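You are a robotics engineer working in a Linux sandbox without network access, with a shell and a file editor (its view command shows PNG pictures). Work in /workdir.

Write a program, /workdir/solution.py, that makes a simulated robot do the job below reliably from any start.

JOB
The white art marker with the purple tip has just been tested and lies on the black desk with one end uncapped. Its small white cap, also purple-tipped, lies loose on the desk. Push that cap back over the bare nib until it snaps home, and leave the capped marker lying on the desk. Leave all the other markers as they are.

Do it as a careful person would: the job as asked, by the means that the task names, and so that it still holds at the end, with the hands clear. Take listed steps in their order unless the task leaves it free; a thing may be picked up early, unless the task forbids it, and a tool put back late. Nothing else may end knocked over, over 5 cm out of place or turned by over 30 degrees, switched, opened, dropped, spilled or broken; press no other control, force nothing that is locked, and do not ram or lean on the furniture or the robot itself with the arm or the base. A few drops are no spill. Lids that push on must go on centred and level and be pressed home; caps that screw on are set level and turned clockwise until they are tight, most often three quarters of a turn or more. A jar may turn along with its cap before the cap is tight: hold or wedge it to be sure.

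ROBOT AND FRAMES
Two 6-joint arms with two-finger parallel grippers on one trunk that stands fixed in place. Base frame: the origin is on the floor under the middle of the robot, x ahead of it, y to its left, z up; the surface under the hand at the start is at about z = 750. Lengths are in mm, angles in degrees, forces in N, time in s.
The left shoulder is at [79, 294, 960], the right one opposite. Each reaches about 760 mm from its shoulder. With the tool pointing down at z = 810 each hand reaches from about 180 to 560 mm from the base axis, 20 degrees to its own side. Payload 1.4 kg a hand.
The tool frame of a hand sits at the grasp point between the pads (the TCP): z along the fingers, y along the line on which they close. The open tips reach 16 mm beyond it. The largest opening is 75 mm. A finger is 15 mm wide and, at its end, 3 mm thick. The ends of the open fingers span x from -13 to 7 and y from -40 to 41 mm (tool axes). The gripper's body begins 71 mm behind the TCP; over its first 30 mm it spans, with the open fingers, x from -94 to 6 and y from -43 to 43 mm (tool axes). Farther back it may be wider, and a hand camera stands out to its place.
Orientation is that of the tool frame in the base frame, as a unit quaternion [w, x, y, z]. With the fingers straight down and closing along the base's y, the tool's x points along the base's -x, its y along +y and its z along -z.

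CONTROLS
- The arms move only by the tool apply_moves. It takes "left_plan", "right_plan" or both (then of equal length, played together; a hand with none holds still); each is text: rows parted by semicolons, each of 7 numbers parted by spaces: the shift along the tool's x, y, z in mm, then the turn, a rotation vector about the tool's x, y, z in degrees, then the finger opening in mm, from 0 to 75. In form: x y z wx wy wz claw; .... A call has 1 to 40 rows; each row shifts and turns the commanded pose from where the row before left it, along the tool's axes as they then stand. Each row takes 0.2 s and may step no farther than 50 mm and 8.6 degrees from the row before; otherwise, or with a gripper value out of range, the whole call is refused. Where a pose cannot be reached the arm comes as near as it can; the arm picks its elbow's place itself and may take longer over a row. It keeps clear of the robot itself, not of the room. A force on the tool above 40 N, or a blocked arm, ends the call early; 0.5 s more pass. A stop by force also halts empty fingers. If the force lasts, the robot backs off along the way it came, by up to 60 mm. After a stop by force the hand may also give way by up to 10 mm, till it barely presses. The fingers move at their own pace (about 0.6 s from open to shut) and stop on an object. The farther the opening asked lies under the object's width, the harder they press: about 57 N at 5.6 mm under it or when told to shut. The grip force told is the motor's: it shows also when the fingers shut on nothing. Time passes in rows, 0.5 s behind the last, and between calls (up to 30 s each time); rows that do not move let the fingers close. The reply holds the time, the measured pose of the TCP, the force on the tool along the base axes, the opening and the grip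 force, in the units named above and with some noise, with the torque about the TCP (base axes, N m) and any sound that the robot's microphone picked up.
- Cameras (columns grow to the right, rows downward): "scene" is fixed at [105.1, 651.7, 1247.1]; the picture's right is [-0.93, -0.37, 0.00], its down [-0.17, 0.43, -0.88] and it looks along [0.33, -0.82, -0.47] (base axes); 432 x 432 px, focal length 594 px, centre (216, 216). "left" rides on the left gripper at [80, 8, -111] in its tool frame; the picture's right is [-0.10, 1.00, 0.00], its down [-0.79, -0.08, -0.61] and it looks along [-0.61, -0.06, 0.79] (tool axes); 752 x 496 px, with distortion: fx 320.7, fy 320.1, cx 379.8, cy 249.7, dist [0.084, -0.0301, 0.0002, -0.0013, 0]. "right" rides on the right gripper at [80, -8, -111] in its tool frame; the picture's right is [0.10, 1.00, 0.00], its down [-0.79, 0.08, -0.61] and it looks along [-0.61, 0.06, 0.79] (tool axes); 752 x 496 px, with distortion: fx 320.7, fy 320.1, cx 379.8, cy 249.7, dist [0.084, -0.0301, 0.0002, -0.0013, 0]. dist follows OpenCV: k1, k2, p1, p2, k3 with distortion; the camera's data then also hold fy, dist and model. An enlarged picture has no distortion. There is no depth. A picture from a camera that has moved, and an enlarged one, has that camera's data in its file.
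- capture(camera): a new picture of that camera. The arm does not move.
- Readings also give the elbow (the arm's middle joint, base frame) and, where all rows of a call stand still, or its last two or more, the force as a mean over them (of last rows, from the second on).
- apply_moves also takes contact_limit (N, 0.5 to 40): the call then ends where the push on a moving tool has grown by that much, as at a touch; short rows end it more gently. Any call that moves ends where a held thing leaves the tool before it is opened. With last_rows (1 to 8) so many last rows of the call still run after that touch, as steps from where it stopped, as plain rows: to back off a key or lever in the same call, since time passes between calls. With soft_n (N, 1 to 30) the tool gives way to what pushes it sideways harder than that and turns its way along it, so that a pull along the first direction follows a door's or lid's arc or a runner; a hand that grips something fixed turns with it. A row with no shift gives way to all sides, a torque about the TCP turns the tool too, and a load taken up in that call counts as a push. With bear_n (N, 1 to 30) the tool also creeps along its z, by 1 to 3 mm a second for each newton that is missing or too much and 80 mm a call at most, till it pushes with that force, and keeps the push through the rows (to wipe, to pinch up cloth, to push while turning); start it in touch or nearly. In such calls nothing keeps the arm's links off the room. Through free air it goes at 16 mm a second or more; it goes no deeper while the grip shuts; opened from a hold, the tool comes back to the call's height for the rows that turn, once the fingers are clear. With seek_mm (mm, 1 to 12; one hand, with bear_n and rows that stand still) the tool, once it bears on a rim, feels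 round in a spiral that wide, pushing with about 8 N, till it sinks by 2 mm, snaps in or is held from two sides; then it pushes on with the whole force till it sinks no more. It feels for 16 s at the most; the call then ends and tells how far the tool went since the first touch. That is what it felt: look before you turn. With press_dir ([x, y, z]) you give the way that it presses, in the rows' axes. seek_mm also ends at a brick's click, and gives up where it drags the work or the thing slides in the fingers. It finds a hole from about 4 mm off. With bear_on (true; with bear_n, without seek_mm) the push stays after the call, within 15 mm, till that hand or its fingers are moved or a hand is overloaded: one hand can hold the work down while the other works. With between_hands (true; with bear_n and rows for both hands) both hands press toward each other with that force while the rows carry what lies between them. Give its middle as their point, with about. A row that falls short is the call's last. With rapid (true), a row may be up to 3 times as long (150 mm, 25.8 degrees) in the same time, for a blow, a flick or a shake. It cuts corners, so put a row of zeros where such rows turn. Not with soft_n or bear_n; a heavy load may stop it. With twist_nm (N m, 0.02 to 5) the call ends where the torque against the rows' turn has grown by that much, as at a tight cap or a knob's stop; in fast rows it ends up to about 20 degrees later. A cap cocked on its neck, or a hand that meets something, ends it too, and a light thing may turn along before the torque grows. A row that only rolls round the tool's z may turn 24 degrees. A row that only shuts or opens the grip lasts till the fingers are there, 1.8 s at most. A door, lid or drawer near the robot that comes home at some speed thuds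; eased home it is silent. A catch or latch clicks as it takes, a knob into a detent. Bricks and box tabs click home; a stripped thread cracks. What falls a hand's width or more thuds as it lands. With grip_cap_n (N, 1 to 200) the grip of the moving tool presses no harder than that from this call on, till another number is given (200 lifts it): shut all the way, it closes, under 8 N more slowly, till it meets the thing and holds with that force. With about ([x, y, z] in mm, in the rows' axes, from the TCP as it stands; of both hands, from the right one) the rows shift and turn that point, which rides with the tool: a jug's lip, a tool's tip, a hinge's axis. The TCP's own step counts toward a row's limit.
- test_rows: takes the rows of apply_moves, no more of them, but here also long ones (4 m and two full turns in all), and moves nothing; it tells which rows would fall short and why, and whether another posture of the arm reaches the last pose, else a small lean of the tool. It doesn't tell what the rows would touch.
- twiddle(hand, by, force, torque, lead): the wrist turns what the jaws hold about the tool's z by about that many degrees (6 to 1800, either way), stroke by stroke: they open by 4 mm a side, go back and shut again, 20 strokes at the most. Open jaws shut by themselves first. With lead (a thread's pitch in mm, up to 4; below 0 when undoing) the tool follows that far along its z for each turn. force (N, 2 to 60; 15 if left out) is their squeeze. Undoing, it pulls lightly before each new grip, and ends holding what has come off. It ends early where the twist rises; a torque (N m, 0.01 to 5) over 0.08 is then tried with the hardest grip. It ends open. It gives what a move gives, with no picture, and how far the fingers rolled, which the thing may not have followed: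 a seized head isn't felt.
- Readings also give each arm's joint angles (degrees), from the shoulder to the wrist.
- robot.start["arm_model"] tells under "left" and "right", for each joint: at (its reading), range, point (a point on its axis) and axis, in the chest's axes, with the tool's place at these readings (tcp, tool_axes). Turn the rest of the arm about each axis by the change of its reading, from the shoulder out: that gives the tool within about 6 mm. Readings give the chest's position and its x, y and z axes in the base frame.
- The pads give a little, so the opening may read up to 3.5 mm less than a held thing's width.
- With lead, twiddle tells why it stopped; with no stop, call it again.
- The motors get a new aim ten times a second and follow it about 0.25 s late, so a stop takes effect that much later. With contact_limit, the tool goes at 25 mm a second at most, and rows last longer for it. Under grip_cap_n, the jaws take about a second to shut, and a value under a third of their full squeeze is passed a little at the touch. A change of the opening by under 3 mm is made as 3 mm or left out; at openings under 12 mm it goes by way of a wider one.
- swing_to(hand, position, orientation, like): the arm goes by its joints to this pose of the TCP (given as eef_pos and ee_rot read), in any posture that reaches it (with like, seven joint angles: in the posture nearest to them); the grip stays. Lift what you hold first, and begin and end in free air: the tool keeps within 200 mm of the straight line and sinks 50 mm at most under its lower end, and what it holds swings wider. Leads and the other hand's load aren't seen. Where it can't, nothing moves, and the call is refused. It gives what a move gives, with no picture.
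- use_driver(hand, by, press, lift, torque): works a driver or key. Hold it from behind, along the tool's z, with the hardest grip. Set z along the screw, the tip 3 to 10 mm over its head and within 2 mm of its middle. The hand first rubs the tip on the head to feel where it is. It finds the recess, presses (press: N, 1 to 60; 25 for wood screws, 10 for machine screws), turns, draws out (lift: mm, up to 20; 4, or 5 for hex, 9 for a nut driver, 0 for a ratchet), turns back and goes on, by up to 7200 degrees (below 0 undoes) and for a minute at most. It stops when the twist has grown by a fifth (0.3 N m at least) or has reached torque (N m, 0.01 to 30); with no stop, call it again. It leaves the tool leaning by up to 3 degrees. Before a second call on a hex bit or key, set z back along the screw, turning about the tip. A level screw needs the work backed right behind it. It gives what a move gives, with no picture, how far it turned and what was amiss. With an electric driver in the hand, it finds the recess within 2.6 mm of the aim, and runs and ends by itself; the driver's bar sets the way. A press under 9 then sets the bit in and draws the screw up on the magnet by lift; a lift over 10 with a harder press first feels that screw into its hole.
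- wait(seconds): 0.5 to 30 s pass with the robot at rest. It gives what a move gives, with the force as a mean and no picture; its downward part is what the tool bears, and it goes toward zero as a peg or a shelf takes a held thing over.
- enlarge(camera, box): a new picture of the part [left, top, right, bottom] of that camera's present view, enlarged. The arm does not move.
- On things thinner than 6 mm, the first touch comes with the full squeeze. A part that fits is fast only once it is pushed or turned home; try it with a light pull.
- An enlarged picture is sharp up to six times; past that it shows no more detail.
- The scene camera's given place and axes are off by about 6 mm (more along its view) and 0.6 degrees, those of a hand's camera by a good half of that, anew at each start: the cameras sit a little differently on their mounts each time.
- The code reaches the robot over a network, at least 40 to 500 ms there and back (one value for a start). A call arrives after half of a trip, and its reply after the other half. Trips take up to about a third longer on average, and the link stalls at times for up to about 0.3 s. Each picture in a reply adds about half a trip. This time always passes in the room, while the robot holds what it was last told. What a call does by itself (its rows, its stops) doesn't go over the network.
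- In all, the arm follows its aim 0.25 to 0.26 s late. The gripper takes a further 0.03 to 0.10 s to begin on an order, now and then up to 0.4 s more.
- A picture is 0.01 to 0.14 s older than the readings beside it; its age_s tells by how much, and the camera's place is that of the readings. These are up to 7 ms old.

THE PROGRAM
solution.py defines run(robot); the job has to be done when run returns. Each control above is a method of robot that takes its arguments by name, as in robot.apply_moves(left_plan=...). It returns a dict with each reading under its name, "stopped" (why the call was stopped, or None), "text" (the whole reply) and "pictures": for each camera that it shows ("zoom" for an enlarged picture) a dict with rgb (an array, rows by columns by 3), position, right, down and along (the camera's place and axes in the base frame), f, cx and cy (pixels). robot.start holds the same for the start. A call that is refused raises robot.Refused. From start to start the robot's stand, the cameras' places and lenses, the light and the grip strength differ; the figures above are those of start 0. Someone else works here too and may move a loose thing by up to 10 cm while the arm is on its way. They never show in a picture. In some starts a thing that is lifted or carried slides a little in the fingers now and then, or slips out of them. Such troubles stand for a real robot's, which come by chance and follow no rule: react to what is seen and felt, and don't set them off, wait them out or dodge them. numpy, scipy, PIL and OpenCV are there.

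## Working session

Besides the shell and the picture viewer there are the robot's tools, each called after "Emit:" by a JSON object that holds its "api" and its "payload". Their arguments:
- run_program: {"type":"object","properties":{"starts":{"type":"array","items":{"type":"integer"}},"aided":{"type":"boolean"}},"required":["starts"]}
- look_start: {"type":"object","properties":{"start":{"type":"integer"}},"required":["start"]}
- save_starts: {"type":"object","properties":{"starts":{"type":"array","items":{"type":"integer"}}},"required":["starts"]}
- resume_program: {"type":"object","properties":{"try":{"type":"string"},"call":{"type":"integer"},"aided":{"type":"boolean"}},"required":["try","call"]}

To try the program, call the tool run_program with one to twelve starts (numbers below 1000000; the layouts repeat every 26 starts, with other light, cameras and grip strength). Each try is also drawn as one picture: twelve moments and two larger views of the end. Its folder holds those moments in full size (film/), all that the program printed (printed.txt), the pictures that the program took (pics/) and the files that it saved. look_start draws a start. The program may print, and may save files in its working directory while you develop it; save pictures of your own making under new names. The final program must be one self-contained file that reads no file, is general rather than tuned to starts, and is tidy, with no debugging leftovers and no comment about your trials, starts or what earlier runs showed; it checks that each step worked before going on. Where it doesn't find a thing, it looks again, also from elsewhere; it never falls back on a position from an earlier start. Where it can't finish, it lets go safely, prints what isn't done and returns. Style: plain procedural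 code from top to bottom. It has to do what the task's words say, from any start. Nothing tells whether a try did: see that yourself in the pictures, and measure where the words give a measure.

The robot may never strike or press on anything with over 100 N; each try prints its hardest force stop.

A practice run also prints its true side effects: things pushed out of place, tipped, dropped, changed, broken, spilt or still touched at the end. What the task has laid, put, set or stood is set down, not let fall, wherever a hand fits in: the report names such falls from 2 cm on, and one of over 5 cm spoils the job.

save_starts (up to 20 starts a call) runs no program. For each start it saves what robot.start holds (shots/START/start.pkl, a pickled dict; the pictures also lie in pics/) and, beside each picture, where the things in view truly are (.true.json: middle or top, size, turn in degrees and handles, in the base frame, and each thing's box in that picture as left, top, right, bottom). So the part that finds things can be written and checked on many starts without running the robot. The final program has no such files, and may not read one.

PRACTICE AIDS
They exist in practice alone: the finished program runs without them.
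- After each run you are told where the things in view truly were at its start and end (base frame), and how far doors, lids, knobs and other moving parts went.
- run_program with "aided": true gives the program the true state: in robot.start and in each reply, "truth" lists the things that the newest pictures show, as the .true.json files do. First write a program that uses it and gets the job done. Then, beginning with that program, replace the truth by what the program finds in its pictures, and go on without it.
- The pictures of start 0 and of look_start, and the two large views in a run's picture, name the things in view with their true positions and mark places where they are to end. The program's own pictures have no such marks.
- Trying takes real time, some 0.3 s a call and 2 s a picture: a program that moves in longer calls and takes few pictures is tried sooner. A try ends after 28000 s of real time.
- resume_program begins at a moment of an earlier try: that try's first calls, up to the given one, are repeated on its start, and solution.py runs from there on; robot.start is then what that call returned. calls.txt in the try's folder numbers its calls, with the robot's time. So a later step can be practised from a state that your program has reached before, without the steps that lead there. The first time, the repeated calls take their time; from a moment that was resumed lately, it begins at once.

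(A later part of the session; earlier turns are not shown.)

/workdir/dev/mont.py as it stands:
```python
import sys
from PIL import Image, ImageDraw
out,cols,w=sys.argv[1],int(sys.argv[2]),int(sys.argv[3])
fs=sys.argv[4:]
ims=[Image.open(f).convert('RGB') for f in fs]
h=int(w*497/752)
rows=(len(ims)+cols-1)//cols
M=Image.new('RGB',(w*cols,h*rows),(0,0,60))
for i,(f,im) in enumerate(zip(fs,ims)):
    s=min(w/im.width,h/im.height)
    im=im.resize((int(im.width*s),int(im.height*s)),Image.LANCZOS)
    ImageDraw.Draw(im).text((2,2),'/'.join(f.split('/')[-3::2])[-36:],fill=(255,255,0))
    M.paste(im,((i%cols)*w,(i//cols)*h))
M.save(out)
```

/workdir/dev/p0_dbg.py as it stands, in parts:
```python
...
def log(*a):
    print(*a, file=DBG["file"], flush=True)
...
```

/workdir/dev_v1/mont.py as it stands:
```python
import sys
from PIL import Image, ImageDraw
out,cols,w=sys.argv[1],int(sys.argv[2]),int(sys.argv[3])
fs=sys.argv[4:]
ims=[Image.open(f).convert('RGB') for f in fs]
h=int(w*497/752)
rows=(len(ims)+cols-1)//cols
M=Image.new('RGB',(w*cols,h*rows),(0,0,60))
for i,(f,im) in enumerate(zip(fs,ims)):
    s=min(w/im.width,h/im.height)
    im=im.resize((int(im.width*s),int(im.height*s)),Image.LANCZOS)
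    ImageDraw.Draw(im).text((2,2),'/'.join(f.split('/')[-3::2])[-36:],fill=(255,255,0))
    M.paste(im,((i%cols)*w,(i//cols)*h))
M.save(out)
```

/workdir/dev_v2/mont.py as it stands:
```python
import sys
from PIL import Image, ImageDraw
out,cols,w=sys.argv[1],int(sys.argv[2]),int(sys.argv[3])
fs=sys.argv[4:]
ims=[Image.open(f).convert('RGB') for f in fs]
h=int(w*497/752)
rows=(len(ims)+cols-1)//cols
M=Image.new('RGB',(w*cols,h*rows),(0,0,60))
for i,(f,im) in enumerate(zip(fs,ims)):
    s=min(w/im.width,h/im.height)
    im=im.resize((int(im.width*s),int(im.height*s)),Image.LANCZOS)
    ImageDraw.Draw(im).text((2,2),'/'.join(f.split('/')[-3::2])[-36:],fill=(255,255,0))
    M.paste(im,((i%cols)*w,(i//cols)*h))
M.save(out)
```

Emit:
{"api": "run_program", "payload": {"starts": [2,6,8,9,10,11], "aided": true}}

```text
start 2: the program ran to its end; ended at 217 s after 123 calls; force stops 0; side effects: none; picture: runs/010_start2/film.png
truly, at the start (base frame, mm): purple-tipped art marker middle [350.0, 80.0, 757.0], turned -90.0 degrees; fine end cap middle [330.0, -40.0, 765.0], turned -90.0 degrees; chisel end cap middle [290.0, 80.0, 757.0], turned 90.0 degrees; spare paper sheet middle [525.0, -201.0, 750.0], its own corners [[423.0, -50.0, 750.0], [418.0, -347.0, 750.0], [628.0, -351.0, 750.0], [633.0, -54.0, 750.0]], 100% lying open; paper sheet middle [528.0, -198.0, 750.0], its own corners [[423.0, -50.0, 750.0], [423.0, -347.0, 752.0], [633.0, -346.0, 752.0], [633.0, -49.0, 750.0]], 100% lying open; small whiteboard middle [545.0, 512.0, 754.0], turned -87.0 degrees; chisel end cap middle [651.0, -136.0, 757.0], turned 93.0 degrees; chisel end cap middle [651.0, -152.0, 757.0], turned 92.0 degrees; chisel end cap middle [650.0, -120.0,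 757.0], turned 94.0 degrees; chisel end cap middle [651.0, -168.0, 757.0], turned 92.0 degrees; chisel end cap middle [650.0, -104.0, 757.0], turned 94.0 degrees; chisel end cap middle [650.0, -88.0, 757.0], turned 94.0 degrees; chisel end cap middle [651.0, -200.0, 757.0], turned 92.0 degrees; chisel end cap middle [654.0, -184.0, 757.0], turned 92.0 degrees; chisel end cap middle [649.0, -56.0, 757.0], turned 94.0 degrees; chisel end cap middle [652.0, -216.0, 757.0], turned 92.0 degrees
truly, at the end (base frame, mm): purple-tipped art marker middle [349.0, 79.0, 757.0], turned -90.0 degrees; spare paper sheet middle [525.0, -201.0, 750.0], its own corners [[423.0, -50.0, 750.0], [418.0, -347.0, 750.0], [628.0, -351.0, 750.0], [633.0, -54.0, 750.0]], 100% lying open; paper sheet middle [528.0, -198.0, 750.0], its own corners [[423.0, -50.0, 750.0], [423.0, -347.0, 752.0], [633.0, -346.0, 752.0], [633.0, -49.0, 750.0]], 100% lying open; front pen pot middle [530.0, -478.0, 807.0], turned -55.0 degrees; chisel end cap middle [289.0, 79.0, 757.0], turned 90.0 degrees; fine end cap middle [410.0, 78.0, 757.0], turned -90.0 degrees; small whiteboard middle [545.0, 512.0, 754.0], turned -87.0 degrees; back pen pot middle [627.0, -458.0, 807.0], turned -70.0 degrees; navy-capped Dolmiska whiteboard marker middle [628.0, -473.0, 816.0], turned -90.0 degrees; chisel end cap middle [650.0, -296.0, 757.0], turned 91.0 degrees; chisel end cap middle [650.0, -280.0, 757.0], turned 91.0 degrees; chisel end cap middle [650.0, -264.0, 757.0], turned 91.0 degrees; chisel end cap middle [651.0, -248.0, 757.0], turned 91.0 degrees; chisel end cap middle [652.0, -232.0, 757.0], turned 91.0 degrees; chisel end cap middle [652.0, -216.0, 757.0], turned 92.0 degrees; marker cap middle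 [653.0, -481.0, 868.0], turned -90.0 degrees
The cap is home and the marker lies on the desk.

start 6: the program ran to its end; ended at 189 s after 121 calls; force stops 0; side effects: none; picture: runs/010_start6/film.png
truly, at the start (base frame, mm): purple-tipped art marker middle [350.0, 130.0, 757.0], turned -90.0 degrees; fine end cap middle [330.0, 10.0, 765.0], turned -90.0 degrees; chisel end cap middle [290.0, 130.0, 757.0], turned 90.0 degrees; spare paper sheet middle [525.0, -151.0, 750.0], its own corners [[423.0, 0.0, 750.0], [418.0, -297.0, 750.0], [628.0, -301.0, 750.0], [633.0, -4.0, 750.0]], 100% lying open; paper sheet middle [528.0, -148.0, 750.0], its own corners [[423.0, 0.0, 750.0], [423.0, -297.0, 752.0], [633.0, -296.0, 752.0], [633.0, 1.0, 750.0]], 100% lying open; chisel end cap middle [650.0, -70.0, 757.0], turned 94.0 degrees; chisel end cap middle [651.0, -86.0, 757.0], turned 93.0 degrees; chisel end cap middle [650.0, -54.0, 757.0], turned 94.0 degrees; chisel end cap middle [651.0, -102.0, 757.0], turned 92.0 degrees; chisel end cap middle [650.0, -38.0, 757.0], turned 94.0 degrees; chisel end cap middle [651.0, -118.0, 757.0], turned 92.0 degrees; chisel end cap middle [649.0, -6.0, 757.0], turned 94.0 degrees; chisel end cap middle [654.0, -134.0, 757.0], turned 92.0 degrees; chisel end cap middle [651.0, -150.0, 757.0], turned 92.0 degrees; chisel end cap middle [653.0, -166.0, 757.0], turned 92.0 degrees; chisel end cap middle [652.0, -182.0, 757.0], turned 91.0 degrees
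truly, at the end (base frame, mm): purple-tipped art marker middle [349.0, 128.0, 757.0], turned -90.0 degrees; fine end cap middle [410.0, 128.0, 757.0], turned -90.0 degrees; chisel end cap middle [289.0, 129.0, 757.0], turned 90.0 degrees; front pen pot middle [530.0, -428.0, 807.0], turned -55.0 degrees; spare paper sheet middle [525.0, -151.0, 750.0], its own corners [[423.0, 0.0, 750.0], [418.0, -297.0, 750.0], [628.0, -301.0, 750.0], [633.0, -4.0, 750.0]], 100% lying open; paper sheet middle [528.0, -148.0, 750.0], its own corners [[423.0, 0.0, 750.0], [423.0, -297.0, 752.0], [633.0, -296.0, 752.0], [633.0, 1.0, 750.0]], 100% lying open; navy-capped Dolmiska whiteboard marker middle [628.0, -423.0, 816.0], turned -90.0 degrees; back pen pot middle [627.0, -408.0, 807.0], turned -70.0 degrees; marker cap middle [653.0, -431.0, 868.0], turned -90.0 degrees; chisel end cap middle [650.0, -246.0, 757.0], turned 91.0 degrees; chisel end cap middle [650.0, -230.0, 757.0], turned 91.0 degrees; chisel end cap middle [650.0, -214.0, 757.0], turned 91.0 degrees; small whiteboard middle [545.0, 562.0, 754.0], turned -87.0 degrees; chisel end cap middle [651.0, -198.0, 757.0], turned 91.0 degrees; chisel end cap middle [652.0, -182.0, 757.0], turned 91.0 degrees; chisel end cap middle [653.0, -166.0, 757.0], turned 92.0 degrees
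The cap is home and the marker lies on the desk.

start 8: the program ran to its end; ended at 210 s after 129 calls; force stops 0; side effects: none; picture: runs/010_start8/film.png
truly, at the start (base frame, mm): purple-tipped art marker middle [350.0, 80.0, 757.0], turned -90.0 degrees; chisel end cap middle [290.0, 80.0, 757.0], turned 90.0 degrees; fine end cap middle [330.0, -40.0, 765.0], turned -90.0 degrees; spare paper sheet middle [525.0, -201.0, 750.0], its own corners [[423.0, -50.0, 750.0], [418.0, -347.0, 750.0], [628.0, -351.0, 750.0], [633.0, -54.0, 750.0]], 100% lying open; paper sheet middle [528.0, -198.0, 750.0], its own corners [[423.0, -50.0, 750.0], [423.0, -347.0, 752.0], [633.0, -346.0, 752.0], [633.0, -49.0, 750.0]], 100% lying open; chisel end cap middle [649.0, -56.0, 757.0], turned 94.0 degrees; chisel end cap middle [650.0, -120.0, 757.0], turned 94.0 degrees; chisel end cap middle [651.0, -136.0, 757.0], turned 93.0 degrees; chisel end cap middle [651.0, -152.0, 757.0], turned 92.0 degrees; chisel end cap middle [650.0, -104.0, 757.0], turned 94.0 degrees; chisel end cap middle [650.0, -88.0, 757.0], turned 94.0 degrees; chisel end cap middle [651.0, -168.0, 757.0], turned 92.0 degrees; black-capped Inkwold whiteboard marker middle [696.0, -17.0, 758.0], turned -86.0 degrees; chisel end cap middle [651.0, -200.0, 757.0], turned 92.0 degrees; chisel end cap middle [654.0, -184.0, 757.0], turned 92.0 degrees; chisel end cap middle [652.0, -216.0, 757.0], turned 92.0 degrees
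truly, at the end (base frame, mm): purple-tipped art marker middle [349.0, 80.0, 757.0], turned -90.0 degrees; spare paper sheet middle [525.0, -201.0, 750.0], its own corners [[423.0, -50.0, 750.0], [418.0, -347.0, 750.0], [628.0, -351.0, 750.0], [633.0, -54.0, 750.0]], 100% lying open; paper sheet middle [528.0, -198.0, 750.0], its own corners [[423.0, -50.0, 750.0], [423.0, -347.0, 752.0], [633.0, -346.0, 752.0], [633.0, -49.0, 750.0]], 100% lying open; front pen pot middle [530.0, -478.0, 807.0], turned -55.0 degrees; fine end cap middle [410.0, 80.0, 757.0], turned -90.0 degrees; chisel end cap middle [289.0, 80.0, 757.0], turned 90.0 degrees; small whiteboard middle [545.0, 512.0, 754.0], turned -87.0 degrees; back pen pot middle [627.0, -458.0, 807.0], turned -70.0 degrees; navy-capped Dolmiska whiteboard marker middle [628.0, -473.0, 816.0], turned -90.0 degrees; chisel end cap middle [650.0, -296.0, 757.0], turned 91.0 degrees; chisel end cap middle [650.0, -280.0, 757.0], turned 91.0 degrees; chisel end cap middle [650.0, -264.0, 757.0], turned 91.0 degrees; chisel end cap middle [651.0, -248.0, 757.0], turned 91.0 degrees; chisel end cap middle [652.0, -232.0, 757.0], turned 91.0 degrees; marker cap middle [653.0, -481.0, 868.0], turned -90.0 degrees; chisel end cap middle [652.0, -216.0, 757.0], turned 92.0 degrees
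The cap is home and the marker lies on the desk.

start 9: the program ran to its end; ended at 232 s after 135 calls; force stops 0; side effects: none; picture: runs/010_start9/film.png
truly, at the start (base frame, mm): purple-tipped art marker middle [350.0, 130.0, 757.0], turned -90.0 degrees; fine end cap middle [330.0, 10.0, 765.0], turned -90.0 degrees; chisel end cap middle [290.0, 130.0, 757.0], turned 90.0 degrees; spare paper sheet middle [525.0, -151.0, 750.0], its own corners [[423.0, 0.0, 750.0], [418.0, -297.0, 750.0], [628.0, -301.0, 750.0], [633.0, -4.0, 750.0]], 100% lying open; paper sheet middle [528.0, -148.0, 750.0], its own corners [[423.0, 0.0, 750.0], [423.0, -297.0, 752.0], [633.0, -296.0, 752.0], [633.0, 1.0, 750.0]], 100% lying open; chisel end cap middle [650.0, -38.0, 757.0], turned 94.0 degrees; chisel end cap middle [649.0, -6.0, 757.0], turned 94.0 degrees; chisel end cap middle [650.0, -54.0, 757.0], turned 94.0 degrees; chisel end cap middle [650.0, -70.0, 757.0], turned 94.0 degrees; chisel end cap middle [651.0, -86.0, 757.0], turned 93.0 degrees; chisel end cap middle [651.0, -102.0, 757.0], turned 92.0 degrees; chisel end cap middle [651.0, -118.0, 757.0], turned 92.0 degrees; chisel end cap middle [654.0, -134.0, 757.0], turned 92.0 degrees
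truly, at the end (base frame, mm): purple-tipped art marker middle [351.0, 130.0, 757.0], turned -90.0 degrees; front pen pot middle [530.0, -428.0, 807.0], turned -55.0 degrees; chisel end cap middle [291.0, 130.0, 757.0], turned 90.0 degrees; fine end cap middle [411.0, 130.0, 757.0], turned -90.0 degrees; spare paper sheet middle [525.0, -151.0, 750.0], its own corners [[423.0, 0.0, 750.0], [418.0, -297.0, 750.0], [628.0, -301.0, 750.0], [633.0, -4.0, 750.0]], 100% lying open; paper sheet middle [528.0, -148.0, 750.0], its own corners [[423.0, 0.0, 750.0], [423.0, -297.0, 752.0], [633.0, -296.0, 752.0], [633.0, 1.0, 750.0]], 100% lying open; navy-capped Dolmiska whiteboard marker middle [628.0, -423.0, 816.0], turned -90.0 degrees; back pen pot middle [627.0, -408.0, 807.0], turned -70.0 degrees; marker cap middle [653.0, -431.0, 868.0], turned -90.0 degrees; chisel end cap middle [650.0, -246.0, 757.0], turned 91.0 degrees; chisel end cap middle [650.0, -230.0, 757.0], turned 91.0 degrees; chisel end cap middle [650.0, -214.0, 757.0], turned 91.0 degrees; chisel end cap middle [651.0, -198.0, 757.0], turned 91.0 degrees; small whiteboard middle [545.0, 562.0, 754.0], turned -87.0 degrees; chisel end cap middle [652.0, -182.0, 757.0], turned 91.0 degrees; chisel end cap middle [653.0, -166.0, 757.0], turned 92.0 degrees
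The cap is home and the marker lies on the desk.

start 10: the program ran to its end; ended at 204 s after 117 calls; force stops 0; side effects: none; picture: runs/010_start10/film.png
truly, at the start (base frame, mm): purple-tipped art marker middle [400.0, 80.0, 757.0], turned -90.0 degrees; fine end cap middle [380.0, -40.0, 765.0], turned -90.0 degrees; spare paper sheet middle [575.0, -201.0, 750.0], its own corners [[473.0, -50.0, 750.0], [468.0, -347.0, 750.0], [678.0, -351.0, 750.0], [683.0, -54.0, 750.0]], 100% lying open; paper sheet middle [578.0, -198.0, 750.0], its own corners [[473.0, -50.0, 750.0], [473.0, -347.0, 752.0], [683.0, -346.0, 752.0], [683.0, -49.0, 750.0]], 100% lying open; chisel end cap middle [340.0, 80.0, 757.0], turned 90.0 degrees; chisel end cap middle [701.0, -152.0, 757.0], turned 92.0 degrees; chisel end cap middle [701.0, -136.0, 757.0], turned 93.0 degrees; chisel end cap middle [701.0, -168.0, 757.0], turned 92.0 degrees; chisel end cap middle [700.0, -120.0, 757.0], turned 94.0 degrees; chisel end cap middle [700.0, -104.0, 757.0], turned 94.0 degrees; chisel end cap middle [701.0, -200.0, 757.0], turned 92.0 degrees; chisel end cap middle [700.0, -88.0, 757.0], turned 94.0 degrees; chisel end cap middle [704.0, -184.0, 757.0], turned 92.0 degrees; chisel end cap middle [702.0, -216.0, 757.0], turned 92.0 degrees; chisel end cap middle [702.0, -232.0, 757.0], turned 91.0 degrees; chisel end cap middle [699.0, -56.0, 757.0], turned 94.0 degrees
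truly, at the end (base frame, mm): purple-tipped art marker middle [399.0, 80.0, 757.0], turned -90.0 degrees; chisel end cap middle [339.0, 80.0, 757.0], turned 90.0 degrees; fine end cap middle [459.0, 79.0, 757.0], turned -90.0 degrees; spare paper sheet middle [575.0, -201.0, 750.0], its own corners [[473.0, -50.0, 750.0], [468.0, -347.0, 750.0], [678.0, -351.0, 750.0], [683.0, -54.0, 750.0]], 100% lying open; paper sheet middle [578.0, -198.0, 750.0], its own corners [[473.0, -50.0, 750.0], [473.0, -347.0, 752.0], [683.0, -346.0, 752.0], [683.0, -49.0, 750.0]], 100% lying open; front pen pot middle [580.0, -478.0, 807.0], turned -55.0 degrees; small whiteboard middle [595.0, 512.0, 754.0], turned -87.0 degrees; back pen pot middle [677.0, -458.0, 807.0], turned -70.0 degrees; navy-capped Dolmiska whiteboard marker middle [678.0, -473.0, 816.0], turned -90.0 degrees; marker cap middle [703.0, -481.0, 868.0], turned -90.0 degrees; red-capped Inkwold pocket-clip whiteboard marker middle [749.0, -329.0, 758.0], turned -89.0 degrees; black-capped Inkwold pocket-clip whiteboard marker middle [754.0, -346.0, 758.0], turned -89.0 degrees
The cap is home and the marker lies on the desk.

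start 11: the program ran to its end; ended at 181 s after 115 calls; force stops 0; side effects: none; picture: runs/010_start11/film.png
truly, at the start (base frame, mm): purple-tipped art marker middle [350.0, 80.0, 757.0], turned -90.0 degrees; fine end cap middle [330.0, -40.0, 765.0], turned -90.0 degrees; chisel end cap middle [290.0, 80.0, 757.0], turned 90.0 degrees; spare paper sheet middle [525.0, -201.0, 750.0], its own corners [[423.0, -50.0, 750.0], [418.0, -347.0, 750.0], [628.0, -351.0, 750.0], [633.0, -54.0, 750.0]], 100% lying open; paper sheet middle [528.0, -198.0, 750.0], its own corners [[423.0, -50.0, 750.0], [423.0, -347.0, 752.0], [633.0, -346.0, 752.0], [633.0, -49.0, 750.0]], 100% lying open; chisel end cap middle [651.0, -136.0, 757.0], turned 93.0 degrees; chisel end cap middle [651.0, -152.0, 757.0], turned 92.0 degrees; chisel end cap middle [650.0, -120.0, 757.0], turned 94.0 degrees; chisel end cap middle [651.0, -168.0, 757.0], turned 92.0 degrees; chisel end cap middle [650.0, -104.0, 757.0], turned 94.0 degrees; chisel end cap middle [650.0, -88.0, 757.0], turned 94.0 degrees; chisel end cap middle [651.0, -200.0, 757.0], turned 92.0 degrees; chisel end cap middle [654.0, -184.0, 757.0], turned 92.0 degrees; chisel end cap middle [649.0, -56.0, 757.0], turned 94.0 degrees; chisel end cap middle [652.0, -216.0, 757.0], turned 92.0 degrees; chisel end cap middle [652.0, -232.0, 757.0], turned 91.0 degrees
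truly, at the end (base frame, mm): purple-tipped art marker middle [350.0, 79.0, 757.0], turned -90.0 degrees; spare paper sheet middle [525.0, -201.0, 750.0], its own corners [[423.0, -50.0, 750.0], [418.0, -347.0, 750.0], [628.0, -351.0, 750.0], [633.0, -54.0, 750.0]], 100% lying open; paper sheet middle [528.0, -198.0, 750.0], its own corners [[423.0, -50.0, 750.0], [423.0, -347.0, 752.0], [633.0, -346.0, 752.0], [633.0, -49.0, 750.0]], 100% lying open; front pen pot middle [530.0, -478.0, 807.0], turned -55.0 degrees; fine end cap middle [411.0, 80.0, 757.0], turned -90.0 degrees; chisel end cap middle [290.0, 79.0, 757.0], turned 90.0 degrees; small whiteboard middle [545.0, 512.0, 754.0], turned -87.0 degrees; back pen pot middle [627.0, -458.0, 807.0], turned -70.0 degrees; navy-capped Dolmiska whiteboard marker middle [628.0, -473.0, 816.0], turned -90.0 degrees; chisel end cap middle [650.0, -296.0, 757.0], turned 91.0 degrees; chisel end cap middle [650.0, -280.0, 757.0], turned 91.0 degrees; chisel end cap middle [650.0, -264.0, 757.0], turned 91.0 degrees; chisel end cap middle [651.0, -248.0, 757.0], turned 91.0 degrees; chisel end cap middle [652.0, -232.0, 757.0], turned 91.0 degrees; chisel end cap middle [652.0, -216.0, 757.0], turned 92.0 degrees; marker cap middle [653.0, -481.0, 868.0], turned -90.0 degrees
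The cap is home and the marker lies on the desk.
```

```bash
cd /workdir && cp solution.py dev/good_010.py && for s in 2 6 8 9 10 11; do echo == $s; grep -E "JOINT|PRESS|SETBACK|!!|check|   held" runs/010_start$s/log.txt | cut -c1-150; done
```

```text
== 2
   held left [-73.05  -0.    17.47] [-1.   0.   0.1] lean -84.3
   held left [44.47 -0.    7.59] [ 1.   -0.   -0.04] lean 92.4
   held right [ 6.49  0.   27.22] [0.36 0.   0.93] lean 20.8
   held right [ 5.39  0.02 26.42] [0.35 0.   0.94] lean 20.6 shift 1.4
JOINT gap 50.51 lat [-9.91  0.79  6.73] tilt [3.33 2.05 5.09] skew [-4.75  8.59  9.8 ]
JOINT gap 16.39 lat [ 4.1  -0.13 -1.81] tilt [0.23 0.17 0.43] skew [-7.97  4.47 11.83]
JOINT gap 10.23 lat [-0.69 -0.24 -0.47] tilt [-0.21 -0.03 -0.  ] skew [-8.47  3.66 12.26]
JOINT gap 2.82 lat [-0.32  0.21  0.75] tilt [ 0.38 -0.02 -0.21] skew [-7.12  2.23 11.74]
JOINT gap -2.82 lat [ 1.61 -0.05 -0.62] tilt [ 0.09 -0.03 -0.11] skew [-8.95  3.66 11.76]
JOINT gap -11.23 lat [ 0.34 -0.16 -0.7 ] tilt [-0.4  -0.31 -0.76] skew [-8.37  3.77 11.9 ]
JOINT gap -19.27 lat [-0.55 -0.28 -0.56] tilt [-0.13 -0.38 -1.12] skew [-7.83  2.35 12.42]
PRESS 4.0 travel 5.5
PRESS 8.0 travel 7.3
   !! None ['heard: snap']
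PRESS 12.0 travel 9.6
   held left [52.1   0.46  6.73] [ 1.    0.01 -0.04] lean 92.3 shift 1.5
   pic 36 check [('cap', '0.90', [383.7, 159.5, 819.0], [-0.16, 0.9, -0.41])]
   held left [-70.5   -0.    12.29] [-1.    0.    0.02] lean -89.0
== 6
   held left [-72.11  -0.     9.91] [-1.   -0.    0.01] lean -89.5
   held left [47.36 -0.    9.38] [ 1.    0.   -0.01] lean 90.4
   held right [ 5.34 -0.   26.23] [0.34 0.   0.94] lean 19.6
JOINT gap 49.04 lat [-15.73  -2.98  -2.16] tilt [1.45 1.19 2.51] skew [-1.41  9.01 13.93]
JOINT gap 18.04 lat [ 3.94  0.42 -0.25] tilt [0.03 0.03 0.06] skew [-3.55  7.33 15.45]
JOINT gap 10.35 lat [0.96 0.32 0.48] tilt [ 2.09 -0.2  -1.2 ] skew [-4.98  5.48 16.43]
JOINT gap 3.62 lat [-0.54 -0.42 -0.91] tilt [0.3  0.12 0.25] skew [-4.97  5.77 17.45]
JOINT gap -3.59 lat [1.94 0.31 0.19] tilt [-0.03  0.07  0.19] skew [-5.95  5.91 16.5 ]
JOINT gap -3.65 lat [ 0.72 -0.4  -1.26] tilt [ 0.23  0.02 -0.02] skew [-5.26  5.66 17.56]
JOINT gap -10.81 lat [0.54 0.3  0.59] tilt [-0.09  0.08  0.23] skew [-5.76  5.74 16.6 ]
JOINT gap -18.01 lat [-0.19  0.05  0.18] tilt [-0.01  0.1   0.27] skew [-6.17  5.61 16.51]
PRESS 4.0 travel 5.7
PRESS 8.0 travel 7.7
   !! None ['heard: snap']
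PRESS 12.0 travel 10.0
   pic 36 check [('cap', '0.80', [388.9, 159.3, 823.7], [-0.16, 0.89, -0.43])]
   held left [55.59  0.03  8.32] [ 1.    0.   -0.02] lean 91.0 shift 1.3
   held left [-72.52  -0.    14.03] [-1.   -0.    0.05] lean -87.1
== 8
   held left [-70.99  -0.    11.14] [-1.   -0.    0.02] lean -88.6
   held left [46.26  0.    8.85] [ 1.    0.   -0.02] lean 91.4
   held right [ 6.26 -0.   25.16] [ 0.33 -0.    0.94] lean 19.1
   held right [ 7.49 -0.05 25.74] [ 0.33 -0.    0.94] lean 19.3 shift 1.4
JOINT gap 45.44 lat [-9.54 -3.15 -4.75] tilt [1.82 1.44 3.15] skew [-7.36  5.   18.73]
JOINT gap 20.18 lat [-1.51  0.86  3.2 ] tilt [-0.05 -0.05 -0.1 ] skew [-7.16  4.54 17.11]
JOINT gap 13.35 lat [-3.53 -0.2   1.31] tilt [-0.98 -0.05  0.37] skew [-4.24  4.57 15.46]
JOINT gap 5.35 lat [ 1.56 -0.01 -0.71] tilt [-0.23  0.04  0.2 ] skew [-5.64  5.9  14.65]
JOINT gap -4.98 lat [ 0.11 -0.62 -1.7 ] tilt [0.1  0.05 0.1 ] skew [-5.8   5.94 15.48]
JOINT gap -5.38 lat [-1.14 -0.31 -0.42] tilt [0.02 0.07 0.17] skew [-5.06  5.35 16.04]
JOINT gap -9.38 lat [0.04 0.49 1.26] tilt [-0.17 -0.01  0.05] skew [-6.17  5.75 14.77]
JOINT gap -11.62 lat [0.44 0.17 0.26] tilt [-0.58 -0.07  0.11] skew [-4.7   5.1  14.95]
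JOINT gap -18.23 lat [-0.45 -0.07 -0.04] tilt [-0.44  0.07  0.32] skew [-6.58  5.7  14.95]
PRESS 4.0 travel 5.1
PRESS 8.0 travel 6.9
   !! None ['heard: snap']
PRESS 12.0 travel 10.1
   pic 40 check [('cap', '0.86', [388.6, 159.8, 821.5], [-0.15, 0.89, -0.42])]
   held left [-71.84   0.    10.46] [-1.    0.    0.01] lean -89.3
== 9
   held left [-70.53   0.     9.86] [-1.  0.  0.] lean -89.9
   held left [45.22 -0.    8.79] [ 1.    0.   -0.04] lean 92.3
   held right [ 6.93  0.   25.91] [0.44 0.   0.9 ] lean 25.9
JOINT gap 45.97 lat [-23.14   6.15  22.69] tilt [0.9  0.9  1.85] skew [  7.3   -1.61 -13.46]
JOINT gap 21.68 lat [-4.11 -0.44  0.44] tilt [0.05 0.06 0.12] skew [ 10.54   0.31 -13.22]
JOINT gap 12.35 lat [-1.06 -0.72 -1.36] tilt [ 1.66 -0.11 -0.87] skew [ 11.1    0.4  -12.69]
JOINT gap 3.32 lat [-0.93 -0.15 -0.05] tilt [ 0.38 -0.06 -0.27] skew [ 12.59  -0.91 -13.8 ]
JOINT gap -2.94 lat [2.97 1.01 1.48] tilt [-0.05  0.13  0.33] skew [ 12.12   0.03 -13.23]
JOINT gap -2.84 lat [-0.02 -0.25 -0.57] tilt [-0.31  0.14  0.38] skew [ 12.26  -0.61 -13.44]
JOINT gap -6.12 lat [2.65 0.95 1.76] tilt [-0.66  0.26  0.71] skew [ 10.22   2.49 -15.26]
JOINT gap -7.33 lat [-0.2  -0.41 -0.92] tilt [-0.8   0.29  0.83] skew [ 10.92   1.02 -14.42]
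JOINT gap -11.35 lat [ 0.02 -0.04 -0.09] tilt [-0.68  0.27  0.73] skew [  9.5    1.56 -14.86]
JOINT gap -19.41 lat [ 0.19 -0.13 -0.38] tilt [-0.81  0.02  0.32] skew [  9.88   1.24 -14.23]
PRESS 4.0 travel 3.0
PRESS 8.0 travel 5.0
   !! None ['heard: snap']
PRESS 12.0 travel 7.2
   pic 42 check [('cap', '0.85', [388.6, 161.0, 821.4], [-0.16, 0.9, -0.4])]
   held left [-70.39   0.    12.12] [-1.    0.    0.01] lean -89.2
== 10
   held left [-70.82   0.    16.58] [-1.    0.    0.08] lean -85.3
   held left [45.47  0.    7.03] [ 1.   -0.   -0.06] lean 93.2
   held right [ 5.48  0.   27.16] [0.34 0.   0.94] lean 19.9
JOINT gap 47.83 lat [-3.45  2.19  7.19] tilt [2.92 1.94 4.63] skew [-12.85   3.88   7.88]
JOINT gap 17.23 lat [1.34 0.43 0.81] tilt [-0.03 -0.03 -0.06] skew [-14.65   1.38   8.34]
JOINT gap 10.97 lat [-0.08 -0.31 -0.83] tilt [ 1.79 -0.09 -0.75] skew [-14.71   0.41   8.61]
JOINT gap 4.90 lat [-0.38 -0.05 -0.05] tilt [0.84 0.21 0.41] skew [-14.76   1.27   8.89]
JOINT gap -3.13 lat [1.22 0.5  1.15] tilt [-0.13 -0.03 -0.04] skew [-15.21   1.2    8.07]
JOINT gap -10.60 lat [0.81 0.15 0.31] tilt [ 0.09 -0.22 -0.6 ] skew [-15.67   1.41   8.48]
JOINT gap -20.06 lat [ 0.28 -0.19 -0.6 ] tilt [-0.52 -0.25 -0.56] skew [-15.1   -0.25   8.98]
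PRESS 4.0 travel 4.4
PRESS 8.0 travel 6.1
   !! None ['heard: snap']
PRESS 12.0 travel 8.3
   held left [53.12  0.46  7.04] [ 1.    0.01 -0.05] lean 92.8 shift 1.5
   pic 36 check [('cap', '0.88', [390.3, 159.9, 817.7], [-0.15, 0.89, -0.42])]
   held left [-72.19   0.    10.91] [-1. -0.  0.] lean -90.0
== 11
   held left [-71.24   0.    13.3 ] [-1.    0.    0.04] lean -87.5
   held left [-72.51  -0.01  12.6 ] [-1.   -0.    0.04] lean -87.6 shift 1.4
   held left [45.57 -0.    6.35] [ 1.   -0.   -0.07] lean 94.1
   held right [ 5.95 -0.   25.75] [ 0.36 -0.    0.93] lean 21.4
   held right [ 4.74 -0.03 24.94] [ 0.36 -0.    0.93] lean 21.3 shift 1.5
JOINT gap 52.31 lat [-9.5   1.31  6.82] tilt [3.76 2.16 5.4 ] skew [-5.99  8.29  5.56]
JOINT gap 21.12 lat [ 1.66 -0.42 -1.87] tilt [0.33 0.22 0.59] skew [-7.94  8.8   6.36]
JOINT gap 11.12 lat [1.33 0.53 1.22] tilt [ 0.76 -0.09 -0.54] skew [-8.84  8.72  6.24]
JOINT gap 4.02 lat [0.37 0.14 0.37] tilt [0.09 0.05 0.12] skew [-8.94  9.04  6.46]
JOINT gap -3.32 lat [ 0.53 -0.09 -0.35] tilt [-0.12  0.12  0.38] skew [-9.75  9.01  6.17]
JOINT gap -11.52 lat [ 0.24 -0.23 -0.71] tilt [-0.07  0.16  0.47] skew [-11.02   8.22   6.93]
   held right [ 6.36  0.05 26.7 ] [0.48 0.   0.88] lean 28.9 shift 7.6
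JOINT gap -21.05 lat [0.34 0.03 0.06] tilt [ 0.32 -0.06 -0.2 ] skew [-12.67   8.21   7.4 ]
PRESS 4.0 travel 4.8
PRESS 8.0 travel 6.6
   !! None ['heard: snap']
PRESS 12.0 travel 9.2
   held left [53.64 -0.5   5.04] [ 1.   -0.01 -0.08] lean 94.4 shift 1.2
   pic 35 check [('cap', '0.89', [388.3, 159.6, 818.7], [-0.18, 0.89, -0.43])]
   held left [-69.29   0.     6.64] [-1.    0.   -0.05] lean -92.8
```

```bash
cd /workdir && cat > dev/supports.py <<'EOF'
import re,sys,glob,collections,numpy as np
D=collections.defaultdict(list)
for pat in sys.argv[1:]:
  for f in sorted(glob.glob('/workdir/runs/%s/log.txt'%pat)):
    for l in open(f):
        m=re.match(r'   pic (\d+) (\w+) ',l)
        if m:
            for i,(n,s) in enumerate(re.findall(r"\('([a-z ]+)', '([\d.]+)'",l)):
                D[(m[2],n,i if m[2]=='joint' else 0)].append((float(s),f.split('/')[3]+':'+m[1]))
for k,v in sorted(D.items()):
    v.sort(); print(k,len(v),'median %.2f'%v[len(v)//2][0],'lowest',v[:4])
EOF
python3 dev/supports.py '010_*'; python3 dev/mont.py /tmp/m.png 4 480 $(ls runs/010_start9/ov_*joint* | sed -n '1p;3p;4p') $(ls runs/010_start9/ov_*joint* | tail -2) runs/010_start9/ov_*check* $(ls runs/010_start2/ov_*joint* | tail -2) $(ls runs/010_start8/ov_*joint* | tail -2) $(ls runs/010_start10/ov_*joint* | tail -2)
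```

```text
('check', 'cap', 0) 6 median 0.88 lowest [(0.8, '010_start6:36'), (0.85, '010_start9:42'), (0.86, '010_start8:40'), (0.88, '010_start10:36')]
('close', 'cap', 0) 35 median 0.95 lowest [(0.79, '010_start2:18'), (0.84, '010_start2:19'), (0.89, '010_start2:17'), (0.9, '010_start10:19')]
('close', 'capped marker', 0) 25 median 0.83 lowest [(0.65, '010_start6:38'), (0.65, '010_start9:46'), (0.66, '010_start9:44'), (0.66, '010_start9:49')]
('close', 'marker', 0) 46 median 0.86 lowest [(0.71, '010_start10:3'), (0.72, '010_start10:4'), (0.75, '010_start10:5'), (0.76, '010_start9:3')]
('inhand', 'cap', 0) 12 median 0.80 lowest [(0.69, '010_start9:22'), (0.76, '010_start2:22'), (0.77, '010_start6:20'), (0.77, '010_start8:22')]
('inhand', 'capped marker', 0) 24 median 0.76 lowest [(0.58, '010_start9:47'), (0.6, '010_start9:48'), (0.63, '010_start6:37'), (0.65, '010_start6:35')]
('inhand', 'marker', 0) 24 median 0.77 lowest [(0.69, '010_start6:19'), (0.7, '010_start2:7'), (0.71, '010_start10:7'), (0.71, '010_start10:8')]
('joint', 'cap', 0) 48 median 0.74 lowest [(0.6, '010_start9:33'), (0.61, '010_start2:31'), (0.61, '010_start9:37'), (0.62, '010_start9:39')]
('joint', 'cap', 1) 36 median 1.00 lowest [(0.72, '010_start2:34'), (0.75, '010_start10:34'), (0.81, '010_start11:33'), (0.83, '010_start11:31')]
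('joint', 'marker', 0) 36 median 0.84 lowest [(0.61, '010_start2:34'), (0.66, '010_start2:32'), (0.69, '010_start2:30'), (0.7, '010_start10:32')]
('joint', 'marker', 1) 48 median 0.79 lowest [(0.59, '010_start2:27'), (0.67, '010_start9:39'), (0.69, '010_start2:33'), (0.7, '010_start2:23')]
('survey', 'cap', 0) 13 median 0.92 lowest [(0.45, '010_start2:1'), (0.64, '010_start11:13'), (0.73, '010_start2:12'), (0.83, '010_start8:13')]
('survey', 'marker', 0) 6 median 0.86 lowest [(0.74, '010_start10:1'), (0.8, '010_start9:1'), (0.85, '010_start6:1'), (0.86, '010_start2:1')]
```

View /tmp/m.png

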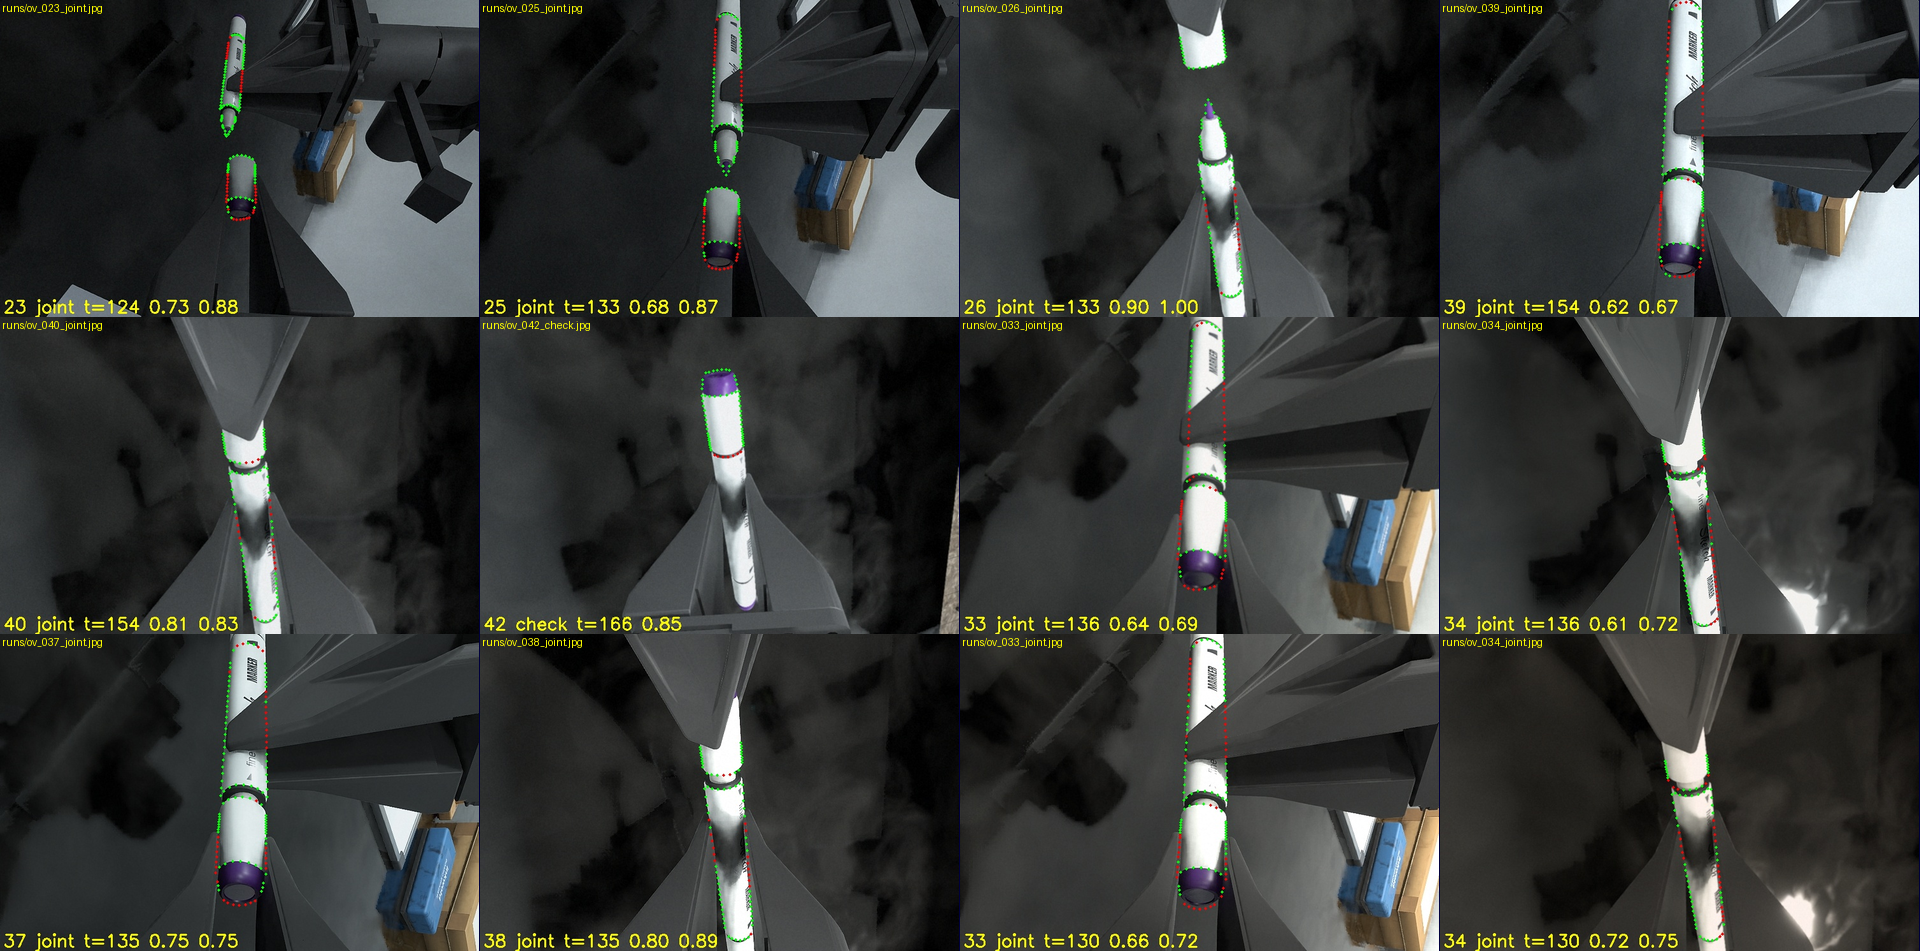

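```bash
cd /workdir && python3 dev/mont.py /tmp/m.png 3 640 runs/010_start2/ov_001* runs/010_start9/ov_047* runs/010_start9/ov_046* runs/010_start6/ov_038* runs/010_start10/ov_003* runs/010_start11/ov_013* runs/010_start11/ov_030* runs/010_start11/ov_032* runs/010_start2/ov_018*; grep "pic 1 " runs/010_start2/log.txt; grep "pic 13 " runs/010_start11/log.txt
```

```text
   pic 1 survey [('marker', '0.86', [404.2, 86.8, 748.1], [0.99, -0.02, -0.12]), ('cap', '0.98', [314.6, -26.9, 757.8], [-0.07, -0.01, -1.0]), ('cap', '0.45', [573.2, -194.3, 789.9], [0.93, 0.38, -0.01])]
   pic 13 survey [('cap', '0.64', [335.1, -25.6, 741.2], [-0.02, -0.04, -1.0])]
```

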